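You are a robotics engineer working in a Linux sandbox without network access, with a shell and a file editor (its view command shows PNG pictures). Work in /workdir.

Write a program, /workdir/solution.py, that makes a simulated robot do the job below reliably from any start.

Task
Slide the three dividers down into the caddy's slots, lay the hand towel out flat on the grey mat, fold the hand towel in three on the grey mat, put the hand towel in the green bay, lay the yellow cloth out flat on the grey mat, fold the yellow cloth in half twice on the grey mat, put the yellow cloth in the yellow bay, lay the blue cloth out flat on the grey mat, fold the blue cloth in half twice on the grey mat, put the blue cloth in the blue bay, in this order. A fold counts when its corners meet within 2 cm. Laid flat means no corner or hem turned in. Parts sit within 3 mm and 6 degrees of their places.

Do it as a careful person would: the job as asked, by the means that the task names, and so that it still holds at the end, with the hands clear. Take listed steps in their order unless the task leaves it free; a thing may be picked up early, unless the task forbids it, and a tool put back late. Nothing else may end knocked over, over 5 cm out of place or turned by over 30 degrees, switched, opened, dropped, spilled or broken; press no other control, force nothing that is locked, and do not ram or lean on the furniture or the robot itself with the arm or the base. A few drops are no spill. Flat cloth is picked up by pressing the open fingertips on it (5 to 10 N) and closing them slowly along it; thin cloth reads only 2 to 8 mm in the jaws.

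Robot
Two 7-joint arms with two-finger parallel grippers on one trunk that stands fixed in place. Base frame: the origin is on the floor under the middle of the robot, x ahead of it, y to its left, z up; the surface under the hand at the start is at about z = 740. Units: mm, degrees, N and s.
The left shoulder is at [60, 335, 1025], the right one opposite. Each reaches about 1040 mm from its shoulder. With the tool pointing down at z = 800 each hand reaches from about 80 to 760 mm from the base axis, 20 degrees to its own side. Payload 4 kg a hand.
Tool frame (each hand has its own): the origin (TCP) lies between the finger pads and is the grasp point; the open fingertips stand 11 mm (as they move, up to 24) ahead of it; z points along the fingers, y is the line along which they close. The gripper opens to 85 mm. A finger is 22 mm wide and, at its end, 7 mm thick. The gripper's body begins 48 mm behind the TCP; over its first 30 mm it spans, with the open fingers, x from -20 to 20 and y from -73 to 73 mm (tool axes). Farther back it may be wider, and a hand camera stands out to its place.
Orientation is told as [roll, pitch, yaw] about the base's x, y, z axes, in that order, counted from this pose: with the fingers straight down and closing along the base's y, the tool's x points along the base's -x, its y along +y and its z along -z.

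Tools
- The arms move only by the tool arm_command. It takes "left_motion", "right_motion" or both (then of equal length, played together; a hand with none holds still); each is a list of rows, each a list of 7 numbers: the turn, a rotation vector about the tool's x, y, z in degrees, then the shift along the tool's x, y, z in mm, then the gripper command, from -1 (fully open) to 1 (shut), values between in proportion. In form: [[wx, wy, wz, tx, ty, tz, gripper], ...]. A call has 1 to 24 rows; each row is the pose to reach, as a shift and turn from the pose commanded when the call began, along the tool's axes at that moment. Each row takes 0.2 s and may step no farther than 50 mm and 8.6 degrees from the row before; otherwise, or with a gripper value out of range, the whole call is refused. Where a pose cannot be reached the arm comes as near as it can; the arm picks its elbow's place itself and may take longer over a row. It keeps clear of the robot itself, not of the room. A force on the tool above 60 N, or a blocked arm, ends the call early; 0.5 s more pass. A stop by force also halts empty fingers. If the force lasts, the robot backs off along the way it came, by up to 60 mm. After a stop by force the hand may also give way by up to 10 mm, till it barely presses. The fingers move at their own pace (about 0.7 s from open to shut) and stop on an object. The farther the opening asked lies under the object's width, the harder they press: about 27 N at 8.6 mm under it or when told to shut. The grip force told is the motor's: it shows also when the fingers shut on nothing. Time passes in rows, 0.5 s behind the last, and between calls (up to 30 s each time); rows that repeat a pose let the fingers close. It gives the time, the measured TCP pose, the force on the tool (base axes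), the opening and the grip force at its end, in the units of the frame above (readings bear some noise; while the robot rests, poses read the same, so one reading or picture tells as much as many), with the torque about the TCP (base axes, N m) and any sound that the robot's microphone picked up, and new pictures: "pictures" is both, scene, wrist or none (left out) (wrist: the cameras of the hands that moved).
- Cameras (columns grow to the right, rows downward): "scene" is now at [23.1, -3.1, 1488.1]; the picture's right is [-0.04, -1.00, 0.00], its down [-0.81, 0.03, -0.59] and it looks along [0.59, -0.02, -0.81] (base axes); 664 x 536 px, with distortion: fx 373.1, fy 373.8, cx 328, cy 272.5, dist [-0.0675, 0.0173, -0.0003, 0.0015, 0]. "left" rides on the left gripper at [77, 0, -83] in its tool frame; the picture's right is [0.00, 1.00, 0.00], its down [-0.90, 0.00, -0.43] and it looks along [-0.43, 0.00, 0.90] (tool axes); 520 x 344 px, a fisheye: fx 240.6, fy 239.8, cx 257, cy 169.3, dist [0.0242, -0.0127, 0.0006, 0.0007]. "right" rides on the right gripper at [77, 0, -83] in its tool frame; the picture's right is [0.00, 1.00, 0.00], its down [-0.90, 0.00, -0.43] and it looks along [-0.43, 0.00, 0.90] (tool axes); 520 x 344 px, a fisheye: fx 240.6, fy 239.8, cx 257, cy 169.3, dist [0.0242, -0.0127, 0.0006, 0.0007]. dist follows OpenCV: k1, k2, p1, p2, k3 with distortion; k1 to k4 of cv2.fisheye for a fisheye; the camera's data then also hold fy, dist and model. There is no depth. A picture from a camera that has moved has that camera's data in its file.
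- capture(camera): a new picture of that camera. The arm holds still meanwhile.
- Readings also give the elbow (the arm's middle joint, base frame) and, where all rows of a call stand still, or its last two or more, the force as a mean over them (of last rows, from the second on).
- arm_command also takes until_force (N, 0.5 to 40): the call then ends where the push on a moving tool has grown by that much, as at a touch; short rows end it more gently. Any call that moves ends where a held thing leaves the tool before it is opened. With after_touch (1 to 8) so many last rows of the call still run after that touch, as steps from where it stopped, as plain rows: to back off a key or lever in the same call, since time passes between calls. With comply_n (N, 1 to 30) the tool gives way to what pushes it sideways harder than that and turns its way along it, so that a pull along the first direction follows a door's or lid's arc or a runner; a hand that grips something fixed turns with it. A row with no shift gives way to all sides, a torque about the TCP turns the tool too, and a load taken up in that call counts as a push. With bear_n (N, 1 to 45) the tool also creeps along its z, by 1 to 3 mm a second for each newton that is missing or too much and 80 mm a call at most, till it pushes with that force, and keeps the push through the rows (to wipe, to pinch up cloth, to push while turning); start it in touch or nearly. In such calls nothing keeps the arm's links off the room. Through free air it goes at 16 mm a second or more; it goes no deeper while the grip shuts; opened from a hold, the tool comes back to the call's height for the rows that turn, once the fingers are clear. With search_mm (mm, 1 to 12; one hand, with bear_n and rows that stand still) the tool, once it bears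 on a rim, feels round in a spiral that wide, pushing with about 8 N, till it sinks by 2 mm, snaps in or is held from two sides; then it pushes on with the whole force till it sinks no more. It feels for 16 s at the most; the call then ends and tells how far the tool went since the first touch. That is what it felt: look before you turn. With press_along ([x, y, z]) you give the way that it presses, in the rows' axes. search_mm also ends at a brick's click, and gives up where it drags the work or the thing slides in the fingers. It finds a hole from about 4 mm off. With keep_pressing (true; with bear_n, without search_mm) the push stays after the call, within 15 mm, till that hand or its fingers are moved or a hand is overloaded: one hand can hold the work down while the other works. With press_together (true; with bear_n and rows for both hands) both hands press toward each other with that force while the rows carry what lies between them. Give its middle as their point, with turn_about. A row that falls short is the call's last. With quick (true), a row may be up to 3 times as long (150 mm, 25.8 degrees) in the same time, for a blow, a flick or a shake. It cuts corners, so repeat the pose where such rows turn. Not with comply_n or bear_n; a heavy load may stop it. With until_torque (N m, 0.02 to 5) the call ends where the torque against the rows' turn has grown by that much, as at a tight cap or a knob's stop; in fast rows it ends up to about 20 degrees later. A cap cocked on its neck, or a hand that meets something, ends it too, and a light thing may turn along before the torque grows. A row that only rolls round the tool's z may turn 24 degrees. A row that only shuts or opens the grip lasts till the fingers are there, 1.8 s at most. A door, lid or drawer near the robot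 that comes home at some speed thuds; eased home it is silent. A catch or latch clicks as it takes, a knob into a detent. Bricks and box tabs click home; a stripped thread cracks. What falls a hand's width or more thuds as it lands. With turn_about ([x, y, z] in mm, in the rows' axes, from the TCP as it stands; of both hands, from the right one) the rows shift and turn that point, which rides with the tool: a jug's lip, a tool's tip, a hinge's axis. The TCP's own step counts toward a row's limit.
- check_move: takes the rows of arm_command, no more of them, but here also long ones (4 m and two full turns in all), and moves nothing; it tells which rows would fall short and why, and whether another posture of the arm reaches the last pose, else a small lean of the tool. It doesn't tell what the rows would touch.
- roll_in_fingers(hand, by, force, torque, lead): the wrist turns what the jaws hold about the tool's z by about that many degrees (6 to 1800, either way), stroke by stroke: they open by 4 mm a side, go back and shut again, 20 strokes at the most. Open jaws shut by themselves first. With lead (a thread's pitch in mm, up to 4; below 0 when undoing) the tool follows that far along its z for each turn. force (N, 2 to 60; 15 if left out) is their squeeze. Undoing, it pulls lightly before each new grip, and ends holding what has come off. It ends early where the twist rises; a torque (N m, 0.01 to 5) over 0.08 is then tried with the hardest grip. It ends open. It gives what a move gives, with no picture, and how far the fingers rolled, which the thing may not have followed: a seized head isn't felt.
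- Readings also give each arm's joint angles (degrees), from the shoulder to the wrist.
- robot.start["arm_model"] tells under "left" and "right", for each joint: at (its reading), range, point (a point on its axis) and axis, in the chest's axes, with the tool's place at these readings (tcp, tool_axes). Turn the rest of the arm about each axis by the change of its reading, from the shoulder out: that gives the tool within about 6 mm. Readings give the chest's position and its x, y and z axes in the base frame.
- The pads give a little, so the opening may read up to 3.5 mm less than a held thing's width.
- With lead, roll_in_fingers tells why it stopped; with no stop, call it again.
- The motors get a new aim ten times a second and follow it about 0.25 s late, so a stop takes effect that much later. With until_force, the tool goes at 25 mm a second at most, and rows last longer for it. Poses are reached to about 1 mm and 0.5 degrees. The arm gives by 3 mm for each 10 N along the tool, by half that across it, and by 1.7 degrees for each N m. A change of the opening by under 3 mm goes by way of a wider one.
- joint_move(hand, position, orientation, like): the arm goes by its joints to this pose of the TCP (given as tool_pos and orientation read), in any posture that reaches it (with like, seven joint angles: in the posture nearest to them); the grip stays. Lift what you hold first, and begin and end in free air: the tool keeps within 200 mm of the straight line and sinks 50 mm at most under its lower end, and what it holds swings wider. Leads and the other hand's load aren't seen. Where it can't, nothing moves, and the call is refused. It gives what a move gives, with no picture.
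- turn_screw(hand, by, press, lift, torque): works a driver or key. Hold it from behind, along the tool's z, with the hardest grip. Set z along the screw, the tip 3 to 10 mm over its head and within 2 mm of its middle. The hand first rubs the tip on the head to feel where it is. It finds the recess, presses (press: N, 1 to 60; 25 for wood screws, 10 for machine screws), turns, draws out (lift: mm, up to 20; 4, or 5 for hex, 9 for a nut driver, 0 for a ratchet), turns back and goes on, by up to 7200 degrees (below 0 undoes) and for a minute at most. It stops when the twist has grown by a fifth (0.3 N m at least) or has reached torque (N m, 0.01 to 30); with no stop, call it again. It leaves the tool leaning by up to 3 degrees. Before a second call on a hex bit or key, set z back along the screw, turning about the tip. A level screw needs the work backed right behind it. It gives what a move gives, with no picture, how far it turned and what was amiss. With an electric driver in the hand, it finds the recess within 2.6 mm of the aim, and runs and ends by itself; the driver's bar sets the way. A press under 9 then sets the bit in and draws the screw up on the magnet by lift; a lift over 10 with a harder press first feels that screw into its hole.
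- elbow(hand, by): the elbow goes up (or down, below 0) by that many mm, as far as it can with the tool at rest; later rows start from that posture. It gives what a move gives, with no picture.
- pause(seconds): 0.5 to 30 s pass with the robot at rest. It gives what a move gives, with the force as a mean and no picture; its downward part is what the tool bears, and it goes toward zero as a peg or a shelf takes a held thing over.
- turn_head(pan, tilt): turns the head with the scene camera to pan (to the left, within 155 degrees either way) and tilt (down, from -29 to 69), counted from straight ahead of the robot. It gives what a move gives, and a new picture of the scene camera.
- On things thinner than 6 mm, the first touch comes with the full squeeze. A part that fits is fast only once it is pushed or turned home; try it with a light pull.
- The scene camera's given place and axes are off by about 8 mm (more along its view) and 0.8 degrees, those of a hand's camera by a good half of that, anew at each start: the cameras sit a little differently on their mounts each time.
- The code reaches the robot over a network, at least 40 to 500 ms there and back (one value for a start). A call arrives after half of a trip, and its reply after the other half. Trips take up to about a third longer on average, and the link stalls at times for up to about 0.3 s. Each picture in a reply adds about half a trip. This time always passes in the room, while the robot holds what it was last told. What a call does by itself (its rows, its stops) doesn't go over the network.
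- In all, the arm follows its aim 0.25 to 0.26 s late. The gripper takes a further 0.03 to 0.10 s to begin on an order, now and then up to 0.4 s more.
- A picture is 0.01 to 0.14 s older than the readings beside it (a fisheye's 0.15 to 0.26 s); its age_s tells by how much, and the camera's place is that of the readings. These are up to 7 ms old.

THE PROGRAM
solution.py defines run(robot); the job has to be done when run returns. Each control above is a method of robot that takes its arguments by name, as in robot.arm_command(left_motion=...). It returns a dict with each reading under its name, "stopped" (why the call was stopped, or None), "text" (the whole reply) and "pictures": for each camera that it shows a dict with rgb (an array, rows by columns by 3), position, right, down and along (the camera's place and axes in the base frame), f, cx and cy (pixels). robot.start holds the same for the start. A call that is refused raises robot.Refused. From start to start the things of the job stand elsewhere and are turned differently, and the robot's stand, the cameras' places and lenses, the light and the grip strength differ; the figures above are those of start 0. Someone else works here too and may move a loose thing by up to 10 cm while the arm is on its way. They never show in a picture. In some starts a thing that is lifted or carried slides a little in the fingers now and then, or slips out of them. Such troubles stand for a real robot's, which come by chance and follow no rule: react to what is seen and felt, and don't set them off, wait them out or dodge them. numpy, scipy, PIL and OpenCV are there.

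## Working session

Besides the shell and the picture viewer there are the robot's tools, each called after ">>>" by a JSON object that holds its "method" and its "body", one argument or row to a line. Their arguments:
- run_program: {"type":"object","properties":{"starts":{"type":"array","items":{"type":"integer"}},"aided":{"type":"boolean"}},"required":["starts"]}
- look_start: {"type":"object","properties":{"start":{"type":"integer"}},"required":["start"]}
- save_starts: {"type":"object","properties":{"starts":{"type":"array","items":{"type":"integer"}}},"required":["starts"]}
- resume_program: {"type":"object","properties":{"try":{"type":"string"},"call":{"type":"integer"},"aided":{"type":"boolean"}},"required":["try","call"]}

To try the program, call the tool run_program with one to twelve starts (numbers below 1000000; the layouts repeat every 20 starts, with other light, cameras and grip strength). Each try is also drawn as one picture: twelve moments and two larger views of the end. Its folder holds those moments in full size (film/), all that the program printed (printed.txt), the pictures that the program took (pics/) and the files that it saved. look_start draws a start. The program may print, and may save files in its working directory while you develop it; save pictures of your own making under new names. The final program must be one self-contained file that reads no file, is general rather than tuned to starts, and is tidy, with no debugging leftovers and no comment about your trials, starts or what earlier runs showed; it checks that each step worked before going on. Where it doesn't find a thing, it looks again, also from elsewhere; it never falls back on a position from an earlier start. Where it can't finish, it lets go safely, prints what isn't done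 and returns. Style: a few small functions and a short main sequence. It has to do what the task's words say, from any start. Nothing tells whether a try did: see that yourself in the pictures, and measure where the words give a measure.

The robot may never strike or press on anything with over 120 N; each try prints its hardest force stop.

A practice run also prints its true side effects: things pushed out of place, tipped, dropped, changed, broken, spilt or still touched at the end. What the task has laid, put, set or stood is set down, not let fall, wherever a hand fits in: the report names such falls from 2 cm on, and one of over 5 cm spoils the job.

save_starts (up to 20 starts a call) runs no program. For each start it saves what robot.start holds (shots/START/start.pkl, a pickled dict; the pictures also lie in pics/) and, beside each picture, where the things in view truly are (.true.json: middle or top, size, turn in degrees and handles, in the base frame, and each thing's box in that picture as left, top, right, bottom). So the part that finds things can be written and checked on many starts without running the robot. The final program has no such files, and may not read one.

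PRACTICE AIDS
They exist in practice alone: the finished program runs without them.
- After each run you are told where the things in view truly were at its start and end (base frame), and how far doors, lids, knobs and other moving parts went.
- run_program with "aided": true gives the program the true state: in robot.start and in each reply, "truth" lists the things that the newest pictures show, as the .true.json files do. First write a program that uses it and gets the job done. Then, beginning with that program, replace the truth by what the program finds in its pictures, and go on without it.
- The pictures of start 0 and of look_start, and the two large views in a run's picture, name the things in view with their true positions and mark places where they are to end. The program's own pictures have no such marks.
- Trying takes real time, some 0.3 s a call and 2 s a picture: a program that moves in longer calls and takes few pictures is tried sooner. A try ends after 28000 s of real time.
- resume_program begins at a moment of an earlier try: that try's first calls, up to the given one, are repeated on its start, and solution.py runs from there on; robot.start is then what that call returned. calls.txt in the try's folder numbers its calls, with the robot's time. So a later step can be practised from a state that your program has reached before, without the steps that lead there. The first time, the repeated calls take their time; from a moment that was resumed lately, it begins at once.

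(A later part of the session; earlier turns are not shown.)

View /workdir/view/all0.png

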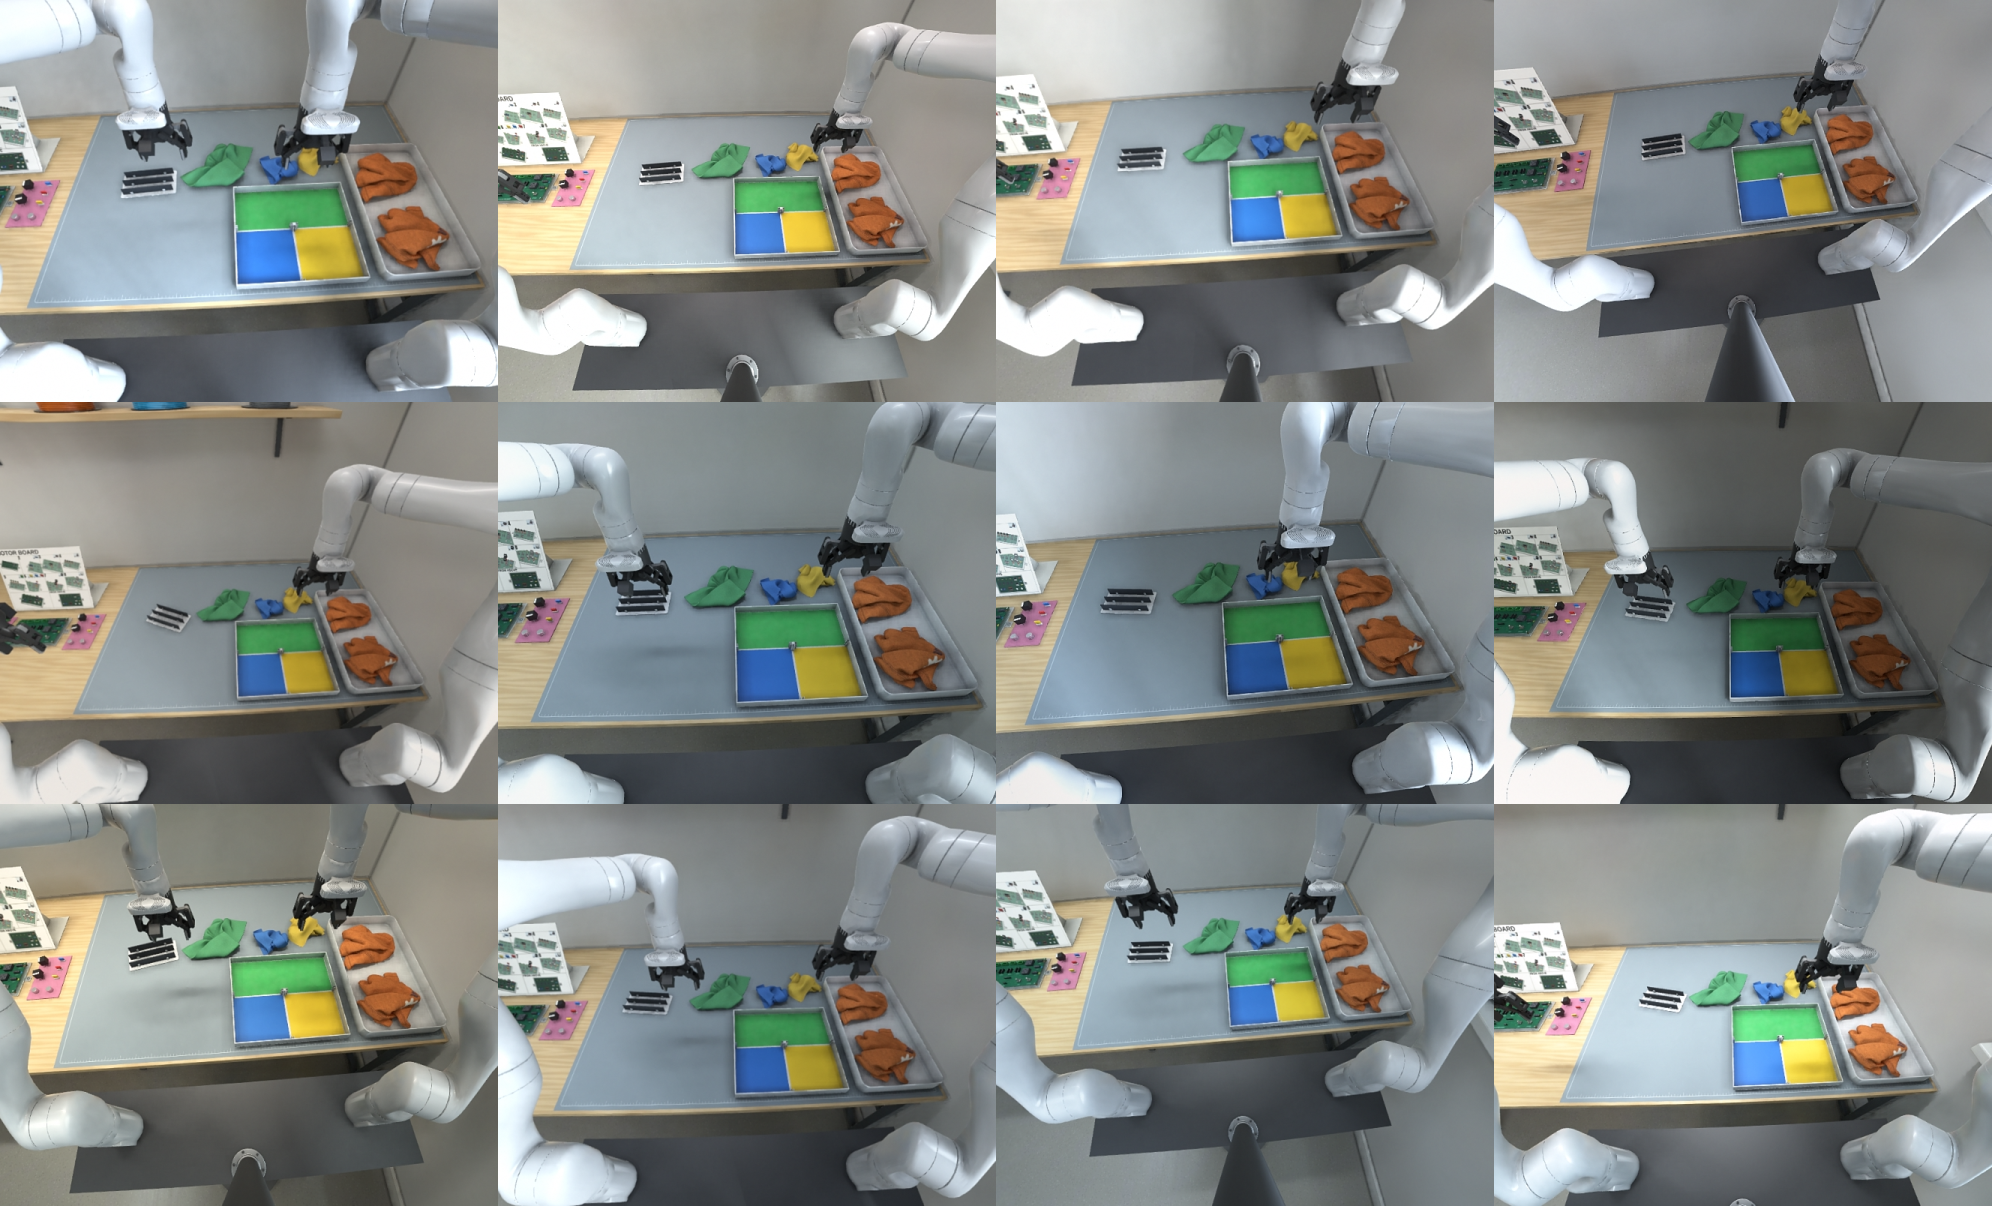

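```bash
cd /workdir; mkdir -p src; cat > src/base.py <<'EOF'
import numpy as np
import cv2
from scipy.spatial.transform import Rotation as Rot

DOWN = np.diag([-1.0, 1.0, -1.0])
HANDS = ("left", "right")


def orient(yaw=0.0, pitch=0.0, roll=0.0):
    return Rot.from_euler("xyz", [roll, pitch, yaw], degrees=True).as_matrix() @ DOWN


class Rig:
    def __init__(self, robot):
        self.robot = robot
        self.last = robot.start
        self.grip = {h: (-1.0 if robot.start[h + "_width"] > 80 else 1.0 - robot.start[h + "_width"] / 42.5) for h in HANDS}
        for h in HANDS:
            if robot.start[h + "_grasp_force"] > 5:
                self.grip[h] = 1.0

    def pos(self, h):
        return np.array(self.last[h + "_tool_pos"], float)

    def rot(self, h):
        r, p, y = self.last[h + "_orientation"]
        return orient(y, p, r)

    def force(self, h):
        return np.array(self.last[h + "_contact_force"], float)

    def width(self, h):
        return self.last[h + "_width"]

    def send(self, paths, **kw):
        n = max(len(p) for p in paths.values())
        for i in range(0, n, 24):
            args = {}
            for h, path in paths.items():
                path = path + [path[-1]] * (n - len(path))
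                p0, r0 = self.pos(h), self.rot(h)
                rows = []
                for p, r, g in path[i:i + 24]:
                    w = Rot.from_matrix(r0.T @ r).as_rotvec(degrees=True)
                    rows.append([*map(float, w), *map(float, r0.T @ (p - p0)), float(g)])
                    self.grip[h] = g
                args[h + "_motion"] = rows
            k = dict(kw)
            if i + 24 < n:
                k.pop("pictures", None)
            self.last = self.robot.arm_command(**args, **k)
            if self.last["stopped"]:
                print("stopped:", self.last["stopped"])
                break
        return self.last

    def move(self, goals, step=40.0, turn=7.5, rows=1, **kw):
        full = {}
        for h, g in goals.items():
            p = self.pos(h) if g[0] is None else np.array(g[0], float)
            r = self.rot(h) if len(g) < 2 or g[1] is None else g[1]
            gr = self.grip[h] if len(g) < 3 or g[2] is None else g[2]
            w = Rot.from_matrix(r @ self.rot(h).T).as_rotvec()
            full[h] = (p, w, gr)
            rows = max(rows, int(np.ceil(np.linalg.norm(p - self.pos(h)) / step)), int(np.ceil(np.degrees(np.linalg.norm(w)) / turn)))
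        paths = {}
        for h, (p, w, gr) in full.items():
            paths[h] = [(self.pos(h) + (p - self.pos(h)) * t, Rot.from_rotvec(w * t).as_matrix() @ self.rot(h), gr) for t in np.arange(1, rows + 1) / rows]
        return self.send(paths, **kw)
EOF
cat > src/probe1.py <<'EOF'

def run(robot):
    import time, os
    print(os.getcwd(), os.listdir('.'), dir(robot))
    R = Rig(robot)
    t=time.time()
    r = R.move({"right": ([480, -165, 830], orient(0)), "left": ([680, 311, 830], orient(0))}, pictures="both")
    print(time.time()-t, r["text"]); t=time.time()
    r = R.move({"right": ([475, -165, 795], orient(0)), "left": ([650, 311, 850], orient(-90))}, pictures="wrist")
    print(time.time()-t, r["clock"]); t=time.time()
    r = R.move({"right": ([455, -10, 800], orient(90)), "left": ([650, 311, 950], orient(0))}, pictures="wrist")
    print(time.time()-t, r["clock"]); t=time.time()
    r = R.move({"right": ([720, -220, 860], orient(0)), "left": ([720, 80, 880], orient(0))}, pictures="wrist")
    print(time.time()-t, r["text"]); t=time.time()
    print(r.get("truth"))
    r = robot.capture(camera="scene")
    print(time.time()-t, r.keys()); t=time.time()
EOF
cat src/base.py src/probe1.py > solution.py
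```

```text
(no output)
```

>>> {"method": "run_program", "body": {
  "starts": [0],
  "aided": true
}}

```text
start 0: the program ran to its end; ended at 15 s after 5 calls; force stops 0; side effects: none; picture: runs/003_start0/film.png
truly, at the start (base frame, mm): divider middle [627.0, 308.0, 759.0], turned -86.0 degrees; divider middle [664.0, 311.0, 759.0], turned -86.0 degrees; divider middle [702.0, 313.0, 759.0], turned -86.0 degrees; hand towel middle [724.0, 56.0, 756.0]; grey mat top [660.0, -40.0, 740.0], turned 90.0 degrees; green bay top [531.0, -165.0, 744.0], turned -90.0 degrees; yellow cloth middle [752.0, -295.0, 760.0]; yellow bay top [366.0, -255.0, 744.0], turned -90.0 degrees; blue cloth middle [697.0, -147.0, 759.0]; blue bay top [366.0, -75.0, 744.0], turned -90.0 degrees; cloth caddy middle [442.0, -165.0, 757.0], turned -90.0 degrees; divider holder middle [664.0, 311.0, 748.0], turned -86.0 degrees
truly, at the end (base frame, mm): divider middle [627.0, 308.0, 759.0], turned -86.0 degrees; divider middle [664.0, 311.0, 759.0], turned -86.0 degrees; divider middle [702.0, 313.0, 759.0], turned -86.0 degrees; hand towel middle [724.0, 56.0, 756.0]; grey mat top [660.0, -40.0, 740.0], turned 90.0 degrees; green bay top [531.0, -165.0, 744.0], turned -90.0 degrees; yellow cloth middle [752.0, -295.0, 760.0]; yellow bay top [366.0, -255.0, 744.0], turned -90.0 degrees; blue cloth middle [697.0, -147.0, 759.0]; blue bay top [366.0, -75.0, 744.0], turned -90.0 degrees; divider holder middle [664.0, 311.0, 748.0], turned -86.0 degrees; cloth caddy middle [442.0, -165.0, 757.0], turned -90.0 degrees; orange t-shirt middle [635.0, -509.0, 770.0]; shirt basket middle [520.0, -525.0, 765.0], turned -90.0 degrees
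ontact_force: [0.2, 0.6, 0.9]
right_wrist_torque: [-0.1, -0.02, -0.02]
right_width: 85.1
right_grasp_force: 0.1
right_joint angles: [-7.2, 79.6, -93.5, 41.0, 85.6, 100.4, 145.2]
right_elbow: [469.7, -391.7, 1106.1]
left joints allow a turn about the tool's z of: [20.0, -320.0]
right joints allow a turn about the tool's z of: [320.0, -30.0]
chest position: [-0.0, 0.3, 1025.0]
chest axes: [[1.0, 0.0, 0.0], [0.0, 1.0, -0.0001], [0.0, 0.0001, 1.0]]
head pan, tilt: [-2.2, 54.1]
[{'name': 'divider', 'centre': [627.0, 308.0, 759.0], 'size': [172.0, 3.0, 30.0], 'yaw': -86.0, 'tilt': 0, 'foot_top_z': [744.0, 774.0]}, {'name': 'divider', 'centre': [664.0, 311.0, 759.0], 'size': [172.0, 3.0, 30.0], 'yaw': -86.0, 'tilt': 0, 'foot_top_z': [744.0, 774.0]}, {'name': 'divider', 'centre': [702.0, 313.0, 759.0], 'size': [172.0, 3.0, 30.0], 'yaw': -86.0, 'tilt': 0, 'foot_top_z': [744.0, 774.0]}, {'name': 'hand towel', 'centre': [724.0, 56.0, 756.0], 'corners': [[634.0, 150.0, 762.0], [821.0, -64.0, 744.0], [841.0, 17.0, 743.0], [688.0, 204.0, 743.0]], 'top_z': 783.0}, {'name': 'grey mat', 'top': [660.0, -40.0, 740.0], 'size': [1260.0, 820.0], 'yaw': 90.0}, {'name': 'green bay', 'top': [531.0, -165.0, 744.0], 'size': [354.0, 148.0], 'yaw': -90.0}, {'name': 'yellow cloth', 'centre': [752.0, -295.0, 760.0], 'corners': [[667.0, -271.0, 741.0], [750.0, -383.0, 741.0], [830.0, -292.0, 751.0], [722.0, -223.0, 760.0]], 'top_z': 813.0}, {'name': 'yellow bay', 'top': [366.0, -255.0, 744.0], 'size': [174.0, 174.0], 'yaw': -90.0}, {'name': 'blue cloth', 'centre': [697.0, -147.0, 759.0], 'corners': [[636.0, -115.0, 742.0], [673.0, -214.0, 760.0], [743.0, -189.0, 758.0], [752.0, -83.0, 750.0]], 'top_z': 798.0}, {'name': 'blue bay', 'top': [366.0, -75.0, 744.0], 'size': [174.0, 174.0], 'yaw': -90.0}, {'name':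 'divider holder', 'centre': [664.0, 311.0, 748.0], 'size': [190.0, 104.0, 17.0], 'yaw': -86.0, 'tilt': 0, 'foot_top_z': [740.0, 757.0]}, {'name': 'cloth caddy', 'centre': [442.0, -165.0, 757.0], 'size': [362.0, 334.0, 34.0], 'yaw': -90.0, 'tilt': 0, 'foot_top_z': [740.0, 774.0]}, {'name': 'orange t-shirt', 'centre': [635.0, -509.0, 770.0], 'corners': [[536.0, -418.0, 751.0], [601.0, -619.0, 752.0], [746.0, -544.0, 749.0], [697.0, -430.0, 775.0]], 'top_z': 817.0}, {'name': 'shirt basket', 'centre': [520.0, -525.0, 765.0], 'size': [280.0, 500.0, 50.0], 'yaw': -90.0, 'tilt': 0, 'foot_top_z': [740.0, 790.0]}]
1.4394142627716064 dict_keys(['stopped', 'text', 'taken', 'truth', 'pictures'])
```

```bash
cd /workdir; ls runs/*; ls runs/*/pics
```

```text
runs/002_start1:
pics

runs/003_start0:
calls.txt
film
film.png
pics
printed.txt
solution.py
runs/002_start1/pics:
000_left.json
000_left.png
000_right.json
000_right.png
000_scene.json
000_scene.png

runs/003_start0/pics:
000_left.json
000_left.png
000_right.json
000_right.png
000_scene.json
000_scene.png
001_left.json
001_left.png
001_right.json
001_right.png
001_scene.json
001_scene.png
002_left.json
002_left.png
002_right.json
002_right.png
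003_left.json
003_left.png
003_right.json
003_right.png
005_left.json
005_left.png
005_right.json
005_right.png
006_scene.json
006_scene.png
```

```bash
cd /workdir; cat runs/003_start0/calls.txt | cut -c1-200; cut -c1-260 runs/003_start0/printed.txt | head -50
cat > tools/mont.py <<'EOF'
import sys, cv2, numpy as np
# usage: mont.py out cols scale files...
out, cols, sc = sys.argv[1], int(sys.argv[2]), float(sys.argv[3])
ims=[]
for f in sys.argv[4:]:
    crop=None
    if '@' in f:
        f,c=f.split('@'); crop=list(map(int,c.split(',')))
    im=cv2.imread(f)
    if crop: im=im[crop[1]:crop[3],crop[0]:crop[2]]
    im=cv2.resize(im,None,fx=sc,fy=sc,interpolation=cv2.INTER_CUBIC if sc>1 else cv2.INTER_AREA)
    cv2.putText(im,f.split('/')[-1][:-4],(4,14),0,0.45,(0,0,255),1)
    ims.append(im)
H=max(i.shape[0] for i in ims); W=max(i.shape[1] for i in ims)
rows=(len(ims)+cols-1)//cols
M=np.zeros((H*rows,W*cols,3),np.uint8)
for k,i in enumerate(ims):
    M[(k//cols)*H:(k//cols)*H+i.shape[0],(k%cols)*W:(k%cols)*W+i.shape[1]]=i
cv2.imwrite(out,M)
EOF
cd runs/003_start0/pics; python3 /workdir/tools/mont.py /workdir/view/m.png 2 1.5 001_right.png 002_right.png 003_right.png 005_right.png 001_left.png 002_left.png 003_left.png 005_left.png
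```

```text
1 2.4 s arm_command
2 5.6 s arm_command
3 9.7 s arm_command
4 13.6 s arm_command
5 14.4 s capture
/workdir/runs/003_start0 ['.link', 'solution.py', 'printed.txt', 'pics'] ['Refused', '__class__', '__delattr__', '__dict__', '__dir__', '__doc__', '__eq__', '__firstlineno__', '__format__', '__ge__', '__getattr__', '__getattribute__', '__getstate__', '__gt__',
3.389113426208496 clock: 2.4
left_tool_pos: [681.2, 310.8, 830.5]
left_orientation: [-0.1, 0.1, 0.0]
left_contact_force: [1.8, -0.2, 0.3]
left_wrist_torque: [0.0, 0.03, 0.01]
left_width: 85.1
left_grasp_force: 0.1
left_joint angles: [-10.5, 56.9, -28.6, 61.2, 25.6, 67.6, 163.5]
left_elbow: [404.4, 400.3, 1255.6]
right_tool_pos: [480.5, -165.4, 829.9]
right_orientation: [0.0, 0.1, 0.0]
right_contact_force: [0.8, 0.7, -0.4]
right_wrist_torque: [-0.03, 0.0, 0.03]
right_width: 85.1
right_grasp_force: 0.0
right_joint angles: [-0.7, 39.8, -33.8, 101.8, 28.8, 47.4, 133.1]
right_elbow: [327.8, -341.1, 1352.4]
left joints allow a turn about the tool's z of: [20.0, -360.0]
right joints allow a turn about the tool's z of: [360.0, -70.0]
chest position: [-0.0, 0.2, 1025.0]
chest axes: [[1.0, 0.0, 0.0], [0.0, 1.0, 0.0], [0.0, 0.0, 1.0]]
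head pan, tilt: [-2.2, 54.1]
3.035585641860962 5.6
4.2947609424591064 9.7
3.0960793495178223 clock: 13.6
left_tool_pos: [719.0, 80.3, 879.7]
left_orientation: [0.2, 0.2, -0.2]
left_contact_force: [-0.1, 0.4, 0.2]
left_wrist_torque: [-0.01, 0.04, -0.01]
left_width: 85.1
left_grasp_force: 0.1
left_joint angles: [13.8, 76.7, -81.4, 17.9, 77.8, 100.3, 148.4]
left_elbow: [460.9, 244.8, 1127.8]
right_tool_pos: [720.1, -218.9, 859.0]
right_orientation: [0.0, 0.3, -0.3]
right_contact_force: [0.2, 0.6, 0.9]
right_wrist_torque: [-0.1, -0.02, -0.02]
right_width: 85.1
right_grasp_force: 0.1
right_joint angles: [-7.2, 79.6, -93.5, 41.0, 85.6, 100.4, 145.2]
right_elbow: [469.7, -391.7, 1106.1]
left joints allow a turn about the tool's z of: [20.0, -320.0]
right joints allow a turn about the tool's z of: [320.0, -30.0]
chest position: [-0.0, 0.3, 1025.0]
chest axes: [[1.0, 0.0, 0.0], [0.0, 1.0, -0.0001], [0.0, 0.0001, 1.0]]
head pan, tilt: [-2.2, 54.1]
[{'name': 'divider', 'centre': [627.0, 308.0, 759.0], 'size': [172.0, 3.0, 30.0], 'yaw': -86.0, 'tilt': 0, 'foot_top_z': [744.0, 774.0]}, {'name': 'divider', 'centre': [664.0, 311.0, 759.0], 'size': [172.0, 3.0, 30.0], 'yaw': -86.0, 'tilt': 0, 'foot_top_z': [7
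1.4394142627716064 dict_keys(['stopped', 'text', 'taken', 'truth', 'pictures'])
```

View /workdir/view/m.png

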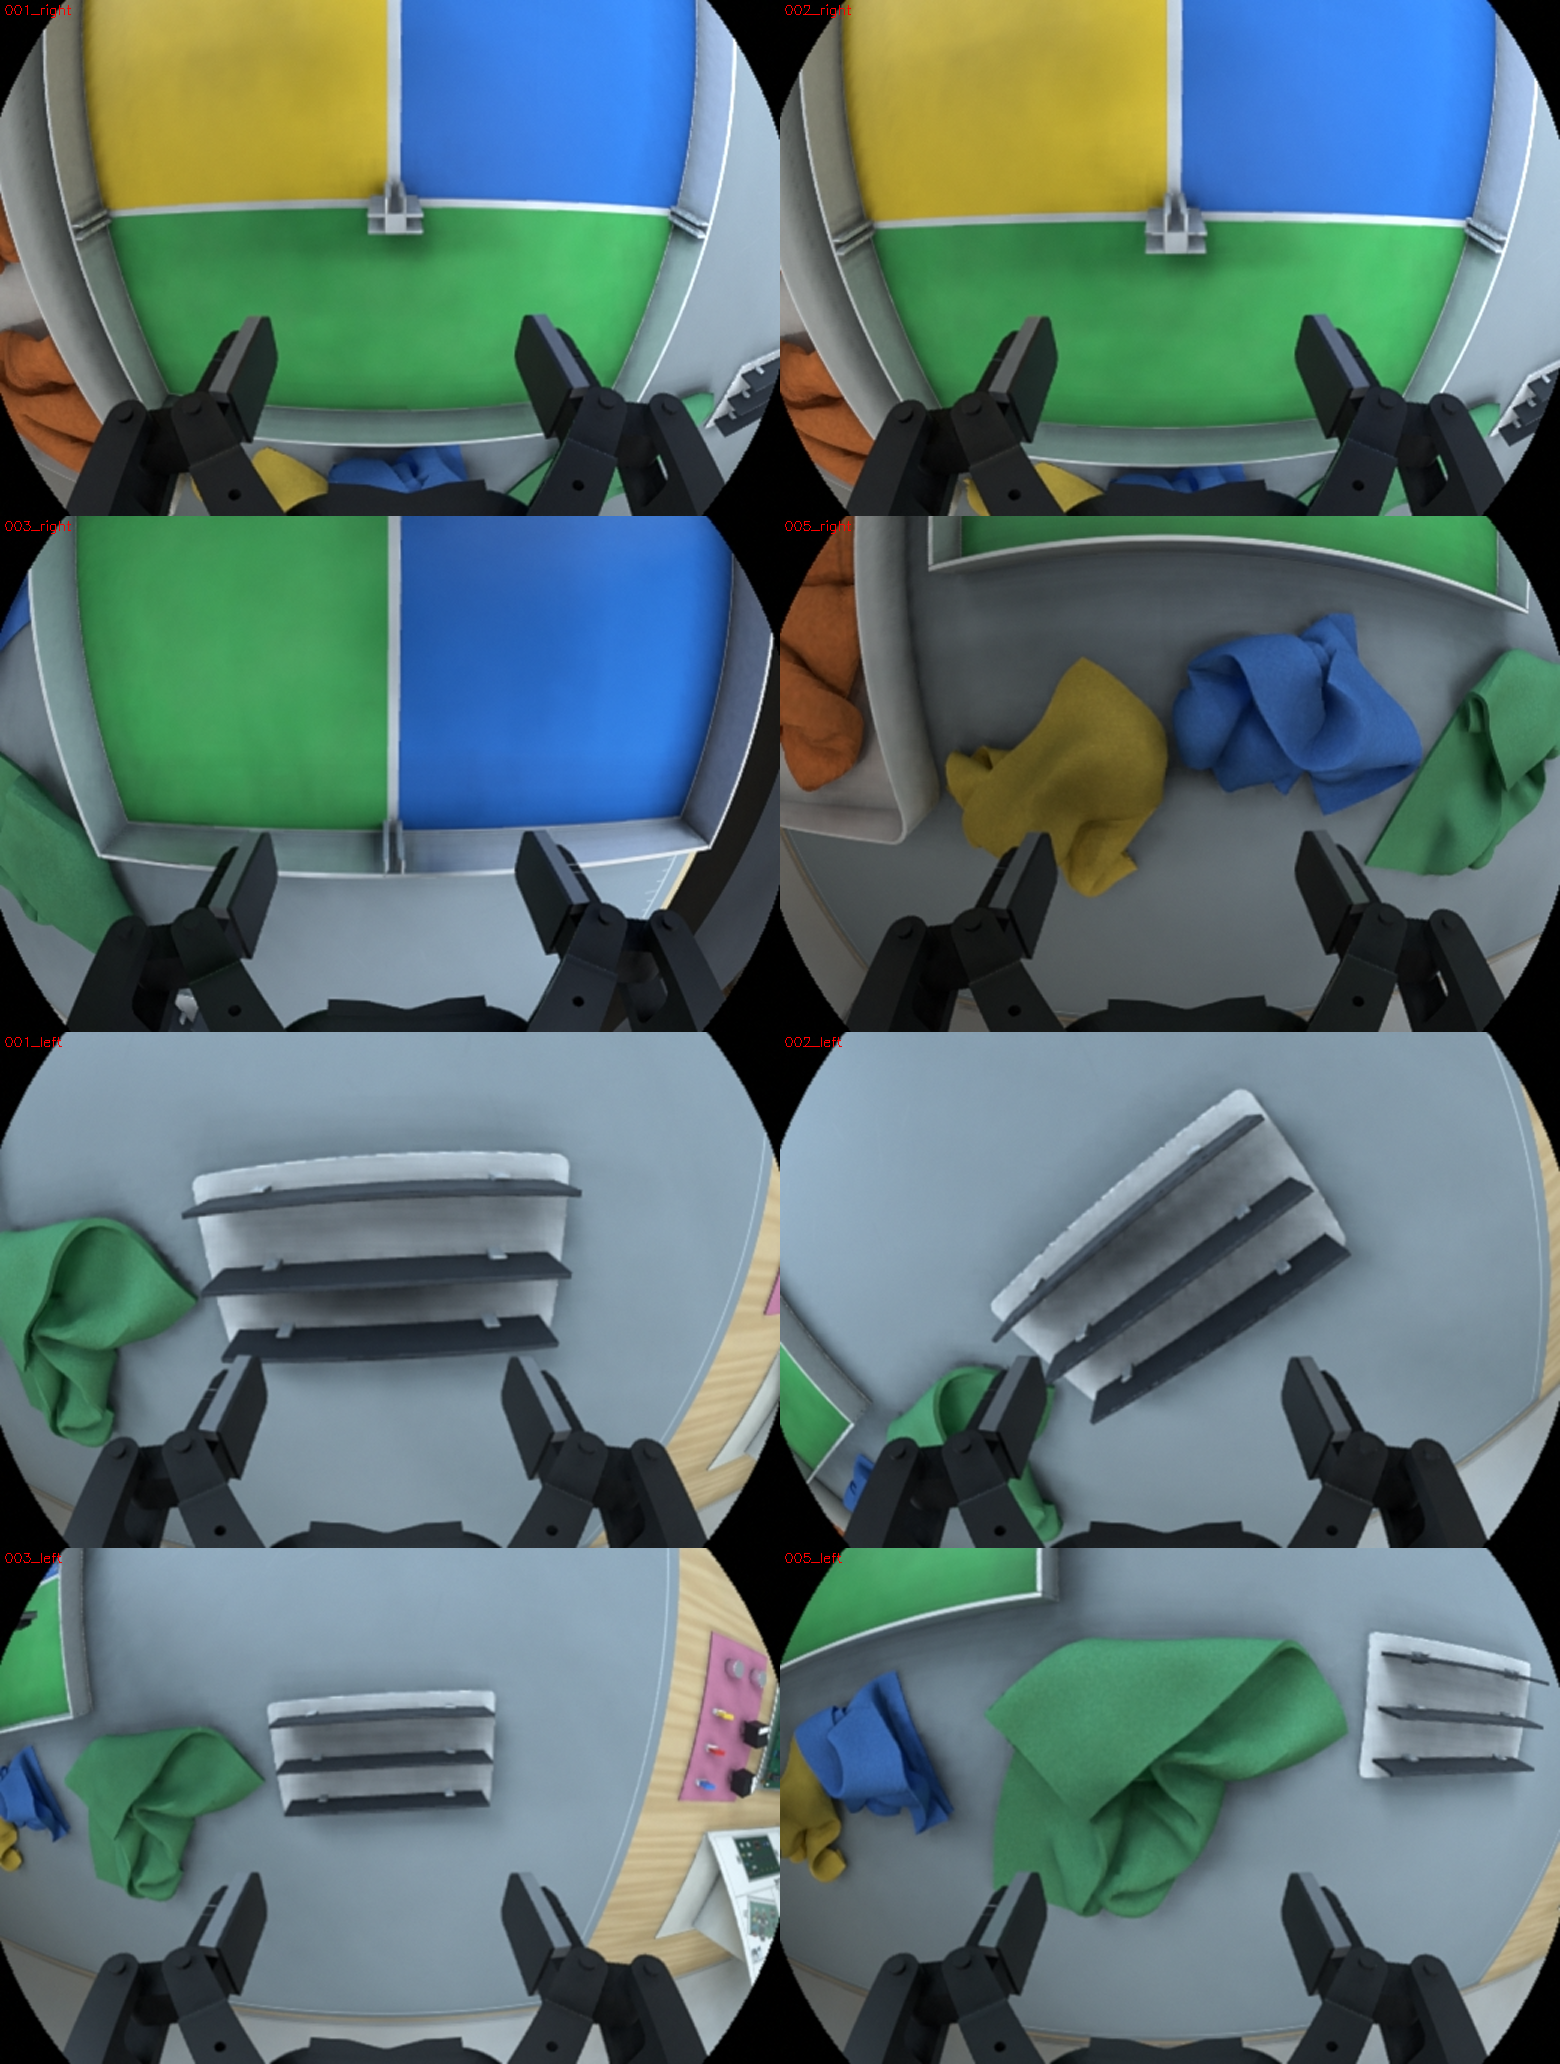

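```bash
cd /workdir; cat > src/probe2.py <<'EOF'

import time
def cloth(r, name):
    for t in r.get("truth", []):
        if t["name"] == name:
            return t["corners"], t["top_z"]
def run(robot):
    R = Rig(robot)
    T=[time.time()]
    def log(tag):
        r=R.last
        print(tag, "real %.1f"%(time.time()-T[0]), "clock", r["clock"], r["stopped"], r["left_tool_pos"], r["left_orientation"], r["left_contact_force"], r["left_width"], r["left_grasp_force"], cloth(r,"hand towel"), flush=True); T[0]=time.time()
    R.move({"right": ([400, -250, 1000], orient(0)), "left": ([686, 190, 800], orient(0), 0.0)}, pictures="wrist"); log("over")
    R.move({"left": ([686, 190, 750], None)}, step=10, until_force=5, pictures="wrist"); log("touch")
    p=R.pos("left"); r=R.rot("left")
    R.send({"left": [(p, r, g) for g in np.linspace(0.1,1,10)]+[(p,r,1)]*2}, bear_n=7, pictures="wrist"); log("pinch")
    print(R.last["text"])
    R.move({"left": ([686, 190, 850], None)}, step=20, pictures="both"); log("lift")
    R.move({"left": ([600, 190, 1230], None)}, step=30, pictures="both"); log("lift")
    R.move({"left": ([560, 200, 1230], None)}, rows=10, pictures="both"); log("lift")
    R.move({"left": ([450, 100, 1180], None)}, rows=10, pictures="both"); log("lift")
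    R.move({"left": ([450, 520, 790], None)}, step=25, pictures="both"); log("lay")
    R.move({"left": (None, None, 0)}, rows=4); log("open")
    R.move({"left": ([450, 350, 1000], orient(0))}, rows=4, pictures="both"); log("up")
EOF
cat src/base.py src/probe2.py > solution.py
```

```text
(no output)
```

>>> {"method": "run_program", "body": {
  "starts": [0],
  "aided": true
}}

```text
start 0: the program ran to its end; ended at 40 s after 10 calls; force stops 0; side effects: none; picture: runs/004_start0/film.png
truly, at the start (base frame, mm): divider middle [627.0, 308.0, 759.0], turned -86.0 degrees; divider middle [664.0, 311.0, 759.0], turned -86.0 degrees; divider middle [702.0, 313.0, 759.0], turned -86.0 degrees; hand towel middle [724.0, 56.0, 756.0]; grey mat top [660.0, -40.0, 740.0], turned 90.0 degrees; green bay top [531.0, -165.0, 744.0], turned -90.0 degrees; yellow cloth middle [752.0, -295.0, 760.0]; yellow bay top [366.0, -255.0, 744.0], turned -90.0 degrees; blue cloth middle [697.0, -147.0, 759.0]; blue bay top [366.0, -75.0, 744.0], turned -90.0 degrees; cloth caddy middle [442.0, -165.0, 757.0], turned -90.0 degrees; divider holder middle [664.0, 311.0, 748.0], turned -86.0 degrees
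truly, at the end (base frame, mm): divider middle [627.0, 308.0, 759.0], turned -86.0 degrees; divider middle [664.0, 311.0, 759.0], turned -86.0 degrees; divider middle [703.0, 313.0, 759.0], turned -86.0 degrees; hand towel middle [477.0, 341.0, 749.0]; grey mat top [660.0, -40.0, 740.0], turned 90.0 degrees; green bay top [531.0, -165.0, 744.0], turned -90.0 degrees; yellow cloth middle [752.0, -295.0, 760.0]; yellow bay top [366.0, -255.0, 744.0], turned -90.0 degrees; blue cloth middle [697.0, -147.0, 759.0]; blue bay top [366.0, -75.0, 744.0], turned -90.0 degrees; cloth caddy middle [442.0, -165.0, 757.0], turned -90.0 degrees; divider holder middle [665.0, 311.0, 748.0], turned -86.0 degrees; orange t-shirt middle [396.0, -517.0, 766.0]; shirt basket middle [520.0, -525.0, 765.0], turned -90.0 degrees; orange t-shirt middle [635.0, -509.0, 770.0]; control knob middle [541.0, 687.0, 752.0], turned -90.0 degrees
0], [690.0, 204.0, 743.0]], 783.0)
pinch real 16.5 clock 15.4 None [687.3, 188.5, 767.5] [-0.3, -0.2, -0.1] [-0.2, -1.6, 7.0] 5.8 4.5 ([[665.0, -21.0, 756.0], [821.0, -64.0, 744.0], [824.0, 69.0, 750.0], [658.0, 189.0, 752.0]], 781.0)
clock: 15.4
left_tool_pos: [687.3, 188.5, 767.5]
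left_orientation: [-0.3, -0.2, -0.1]
left_contact_force: [-0.2, -1.6, 7.0]
left_mean force: [-0.27, -1.56, 6.83]
left_wrist_torque: [-0.05, -0.03, -0.02]
left_width: 5.8
left_grasp_force: 4.5
left_joint angles: [1.6, 64.0, -27.5, 57.6, 27.3, 63.7, 152.9]
left_elbow: [437.2, 324.4, 1213.7]
right_tool_pos: [399.7, -250.4, 1000.8]
right_orientation: [0.0, 0.0, 0.0]
right_contact_force: [0.8, -0.6, -0.4]
right_mean force: [-0.05, -0.01, 0.07]
right_wrist_torque: [-0.01, -0.03, -0.04]
right_width: 85.1
right_grasp_force: 0.1
right_joint angles: [-22.0, 12.5, -42.0, 104.9, 9.1, 66.1, 157.0]
right_elbow: [136.9, -366.6, 1437.7]
left joints allow a turn about the tool's z of: [30.0, -360.0]
chest position: [-0.2, 0.1, 1025.0]
chest axes: [[1.0, 0.0, 0.0002], [0.0, 1.0, 0.0001], [-0.0002, -0.0001, 1.0]]
head pan, tilt: [-2.2, 54.1]
lift real 7.9 clock 18.3 None [685.2, 191.7, 844.4] [0.0, 0.1, 0.0] [0.1, -0.1, -0.6] 5.0 3.4 ([[634.0, -2.0, 751.0], [821.0, -64.0, 744.0], [824.0, 69.0, 750.0], [655.0, 194.0, 829.0]], 831.0)
lift real 8.6 clock 22.9 None [610.2, 191.3, 1174.0] [-0.2, -0.8, 0.0] [0.0, 0.1, -0.7] 5.0 3.0 ([[573.0, 139.0, 950.0], [682.0, 152.0, 799.0], [710.0, 221.0, 835.0], [526.0, 233.0, 913.0]], 1161.0)
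lift real 4.8 clock 25.3 None [584.6, 196.3, 1204.2] [-0.8, -1.8, 0.1] [0.3, -0.7, -1.2] 5.0 2.8 ([[498.0, 204.0, 959.0], [644.0, 138.0, 821.0], [678.0, 224.0, 864.0], [501.0, 232.0, 942.0]], 1190.0)
lift real 5.9 clock 28.7 None [449.7, 99.8, 1178.5] [-0.7, -1.9, 0.1] [-0.2, -0.1, -0.3] 5.0 2.8 ([[354.0, 105.0, 936.0], [512.0, 44.0, 805.0], [541.0, 114.0, 837.0], [358.0, 130.0, 917.0]], 1165.0)
lay real 10.6 clock 34.8 None [450.6, 519.4, 789.6] [-0.9, -1.8, 0.1] [0.3, 0.4, 0.3] 5.0 3.2 ([[373.0, 463.0, 743.0], [469.0, 133.0, 748.0], [545.0, 195.0, 743.0], [475.0, 518.0, 763.0]], 776.0)
open real 2.7 clock 37.2 None [450.1, 519.2, 789.7] [-0.8, -1.8, 0.1] [0.2, 0.0, 0.5] 43.3 0.1 ([[373.0, 463.0, 743.0], [469.0, 133.0, 748.0], [592.0, 329.0, 743.0], [453.0, 537.0, 743.0]], 770.0)
up real 2.6 clock 39.5 None [449.5, 350.3, 1000.4] [0.4, -0.2, 0.2] [0.2, -0.2, 0.2] 43.3 0.1 ([[373.0, 463.0, 743.0], [469.0, 133.0, 748.0], [592.0, 329.0, 743.0], [453.0, 537.0, 743.0]], 770.0)
```

```bash
cd /workdir; d=$(ls -d runs/* | tail -1); echo $d; grep -E "real|note|bear|push" $d/printed.txt; ls $d/pics | grep png | tr '\n' ' '
```

```text
runs/004_start0
over real 2.8 clock 3.0 None [686.0, 189.1, 801.0] [0.0, -0.1, 0.0] [1.4, -0.1, -0.8] 41.9 0.0 ([[634.0, 150.0, 762.0], [821.0, -64.0, 744.0], [841.0, 17.0, 743.0], [688.0, 204.0, 743.0]], 783.0)
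touch real 3.6 clock 6.0 stopped in row 6 (left hand): the force on the tool changed by as much as was asked; the commanded pose now lies on the row's line, as far along as the tool got [686.2, 191.0, 766.6] [0.0, -0.1, 0.1] [0.2, -0.1, 1.2] 42.3 0.2 ([[633.0, 150.0, 763.0], [821.0, -64.0, 744.0], [841.0, 17.0, 743.0], [690.0, 204.0, 743.0]], 783.0)
pinch real 16.5 clock 15.4 None [687.3, 188.5, 767.5] [-0.3, -0.2, -0.1] [-0.2, -1.6, 7.0] 5.8 4.5 ([[665.0, -21.0, 756.0], [821.0, -64.0, 744.0], [824.0, 69.0, 750.0], [658.0, 189.0, 752.0]], 781.0)
lift real 7.9 clock 18.3 None [685.2, 191.7, 844.4] [0.0, 0.1, 0.0] [0.1, -0.1, -0.6] 5.0 3.4 ([[634.0, -2.0, 751.0], [821.0, -64.0, 744.0], [824.0, 69.0, 750.0], [655.0, 194.0, 829.0]], 831.0)
lift real 8.6 clock 22.9 None [610.2, 191.3, 1174.0] [-0.2, -0.8, 0.0] [0.0, 0.1, -0.7] 5.0 3.0 ([[573.0, 139.0, 950.0], [682.0, 152.0, 799.0], [710.0, 221.0, 835.0], [526.0, 233.0, 913.0]], 1161.0)
lift real 4.8 clock 25.3 None [584.6, 196.3, 1204.2] [-0.8, -1.8, 0.1] [0.3, -0.7, -1.2] 5.0 2.8 ([[498.0, 204.0, 959.0], [644.0, 138.0, 821.0], [678.0, 224.0, 864.0], [501.0, 232.0, 942.0]], 1190.0)
lift real 5.9 clock 28.7 None [449.7, 99.8, 1178.5] [-0.7, -1.9, 0.1] [-0.2, -0.1, -0.3] 5.0 2.8 ([[354.0, 105.0, 936.0], [512.0, 44.0, 805.0], [541.0, 114.0, 837.0], [358.0, 130.0, 917.0]], 1165.0)
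lay real 10.6 clock 34.8 None [450.6, 519.4, 789.6] [-0.9, -1.8, 0.1] [0.3, 0.4, 0.3] 5.0 3.2 ([[373.0, 463.0, 743.0], [469.0, 133.0, 748.0], [545.0, 195.0, 743.0], [475.0, 518.0, 763.0]], 776.0)
open real 2.7 clock 37.2 None [450.1, 519.2, 789.7] [-0.8, -1.8, 0.1] [0.2, 0.0, 0.5] 43.3 0.1 ([[373.0, 463.0, 743.0], [469.0, 133.0, 748.0], [592.0, 329.0, 743.0], [453.0, 537.0, 743.0]], 770.0)
up real 2.6 clock 39.5 None [449.5, 350.3, 1000.4] [0.4, -0.2, 0.2] [0.2, -0.2, 0.2] 43.3 0.1 ([[373.0, 463.0, 743.0], [469.0, 133.0, 748.0], [592.0, 329.0, 743.0], [453.0, 537.0, 743.0]], 770.0)
000_left.png 000_right.png 000_scene.png 001_left.png 001_right.png 002_left.png 004_left.png 006_left.png 006_scene.png 007_left.png 007_scene.png 008_left.png 008_scene.png 009_left.png 009_scene.png 010_left.png 010_scene.png 012_left.png 012_scene.png 
```

```bash
cd /workdir/runs/004_start0/pics; python3 /workdir/tools/mont.py /workdir/view/m.png 3 1 002_left.png 004_left.png 006_left.png 007_scene.png 009_scene.png 010_scene.png 010_left.png 012_left.png 012_scene.png
```

```text
(no output)
```

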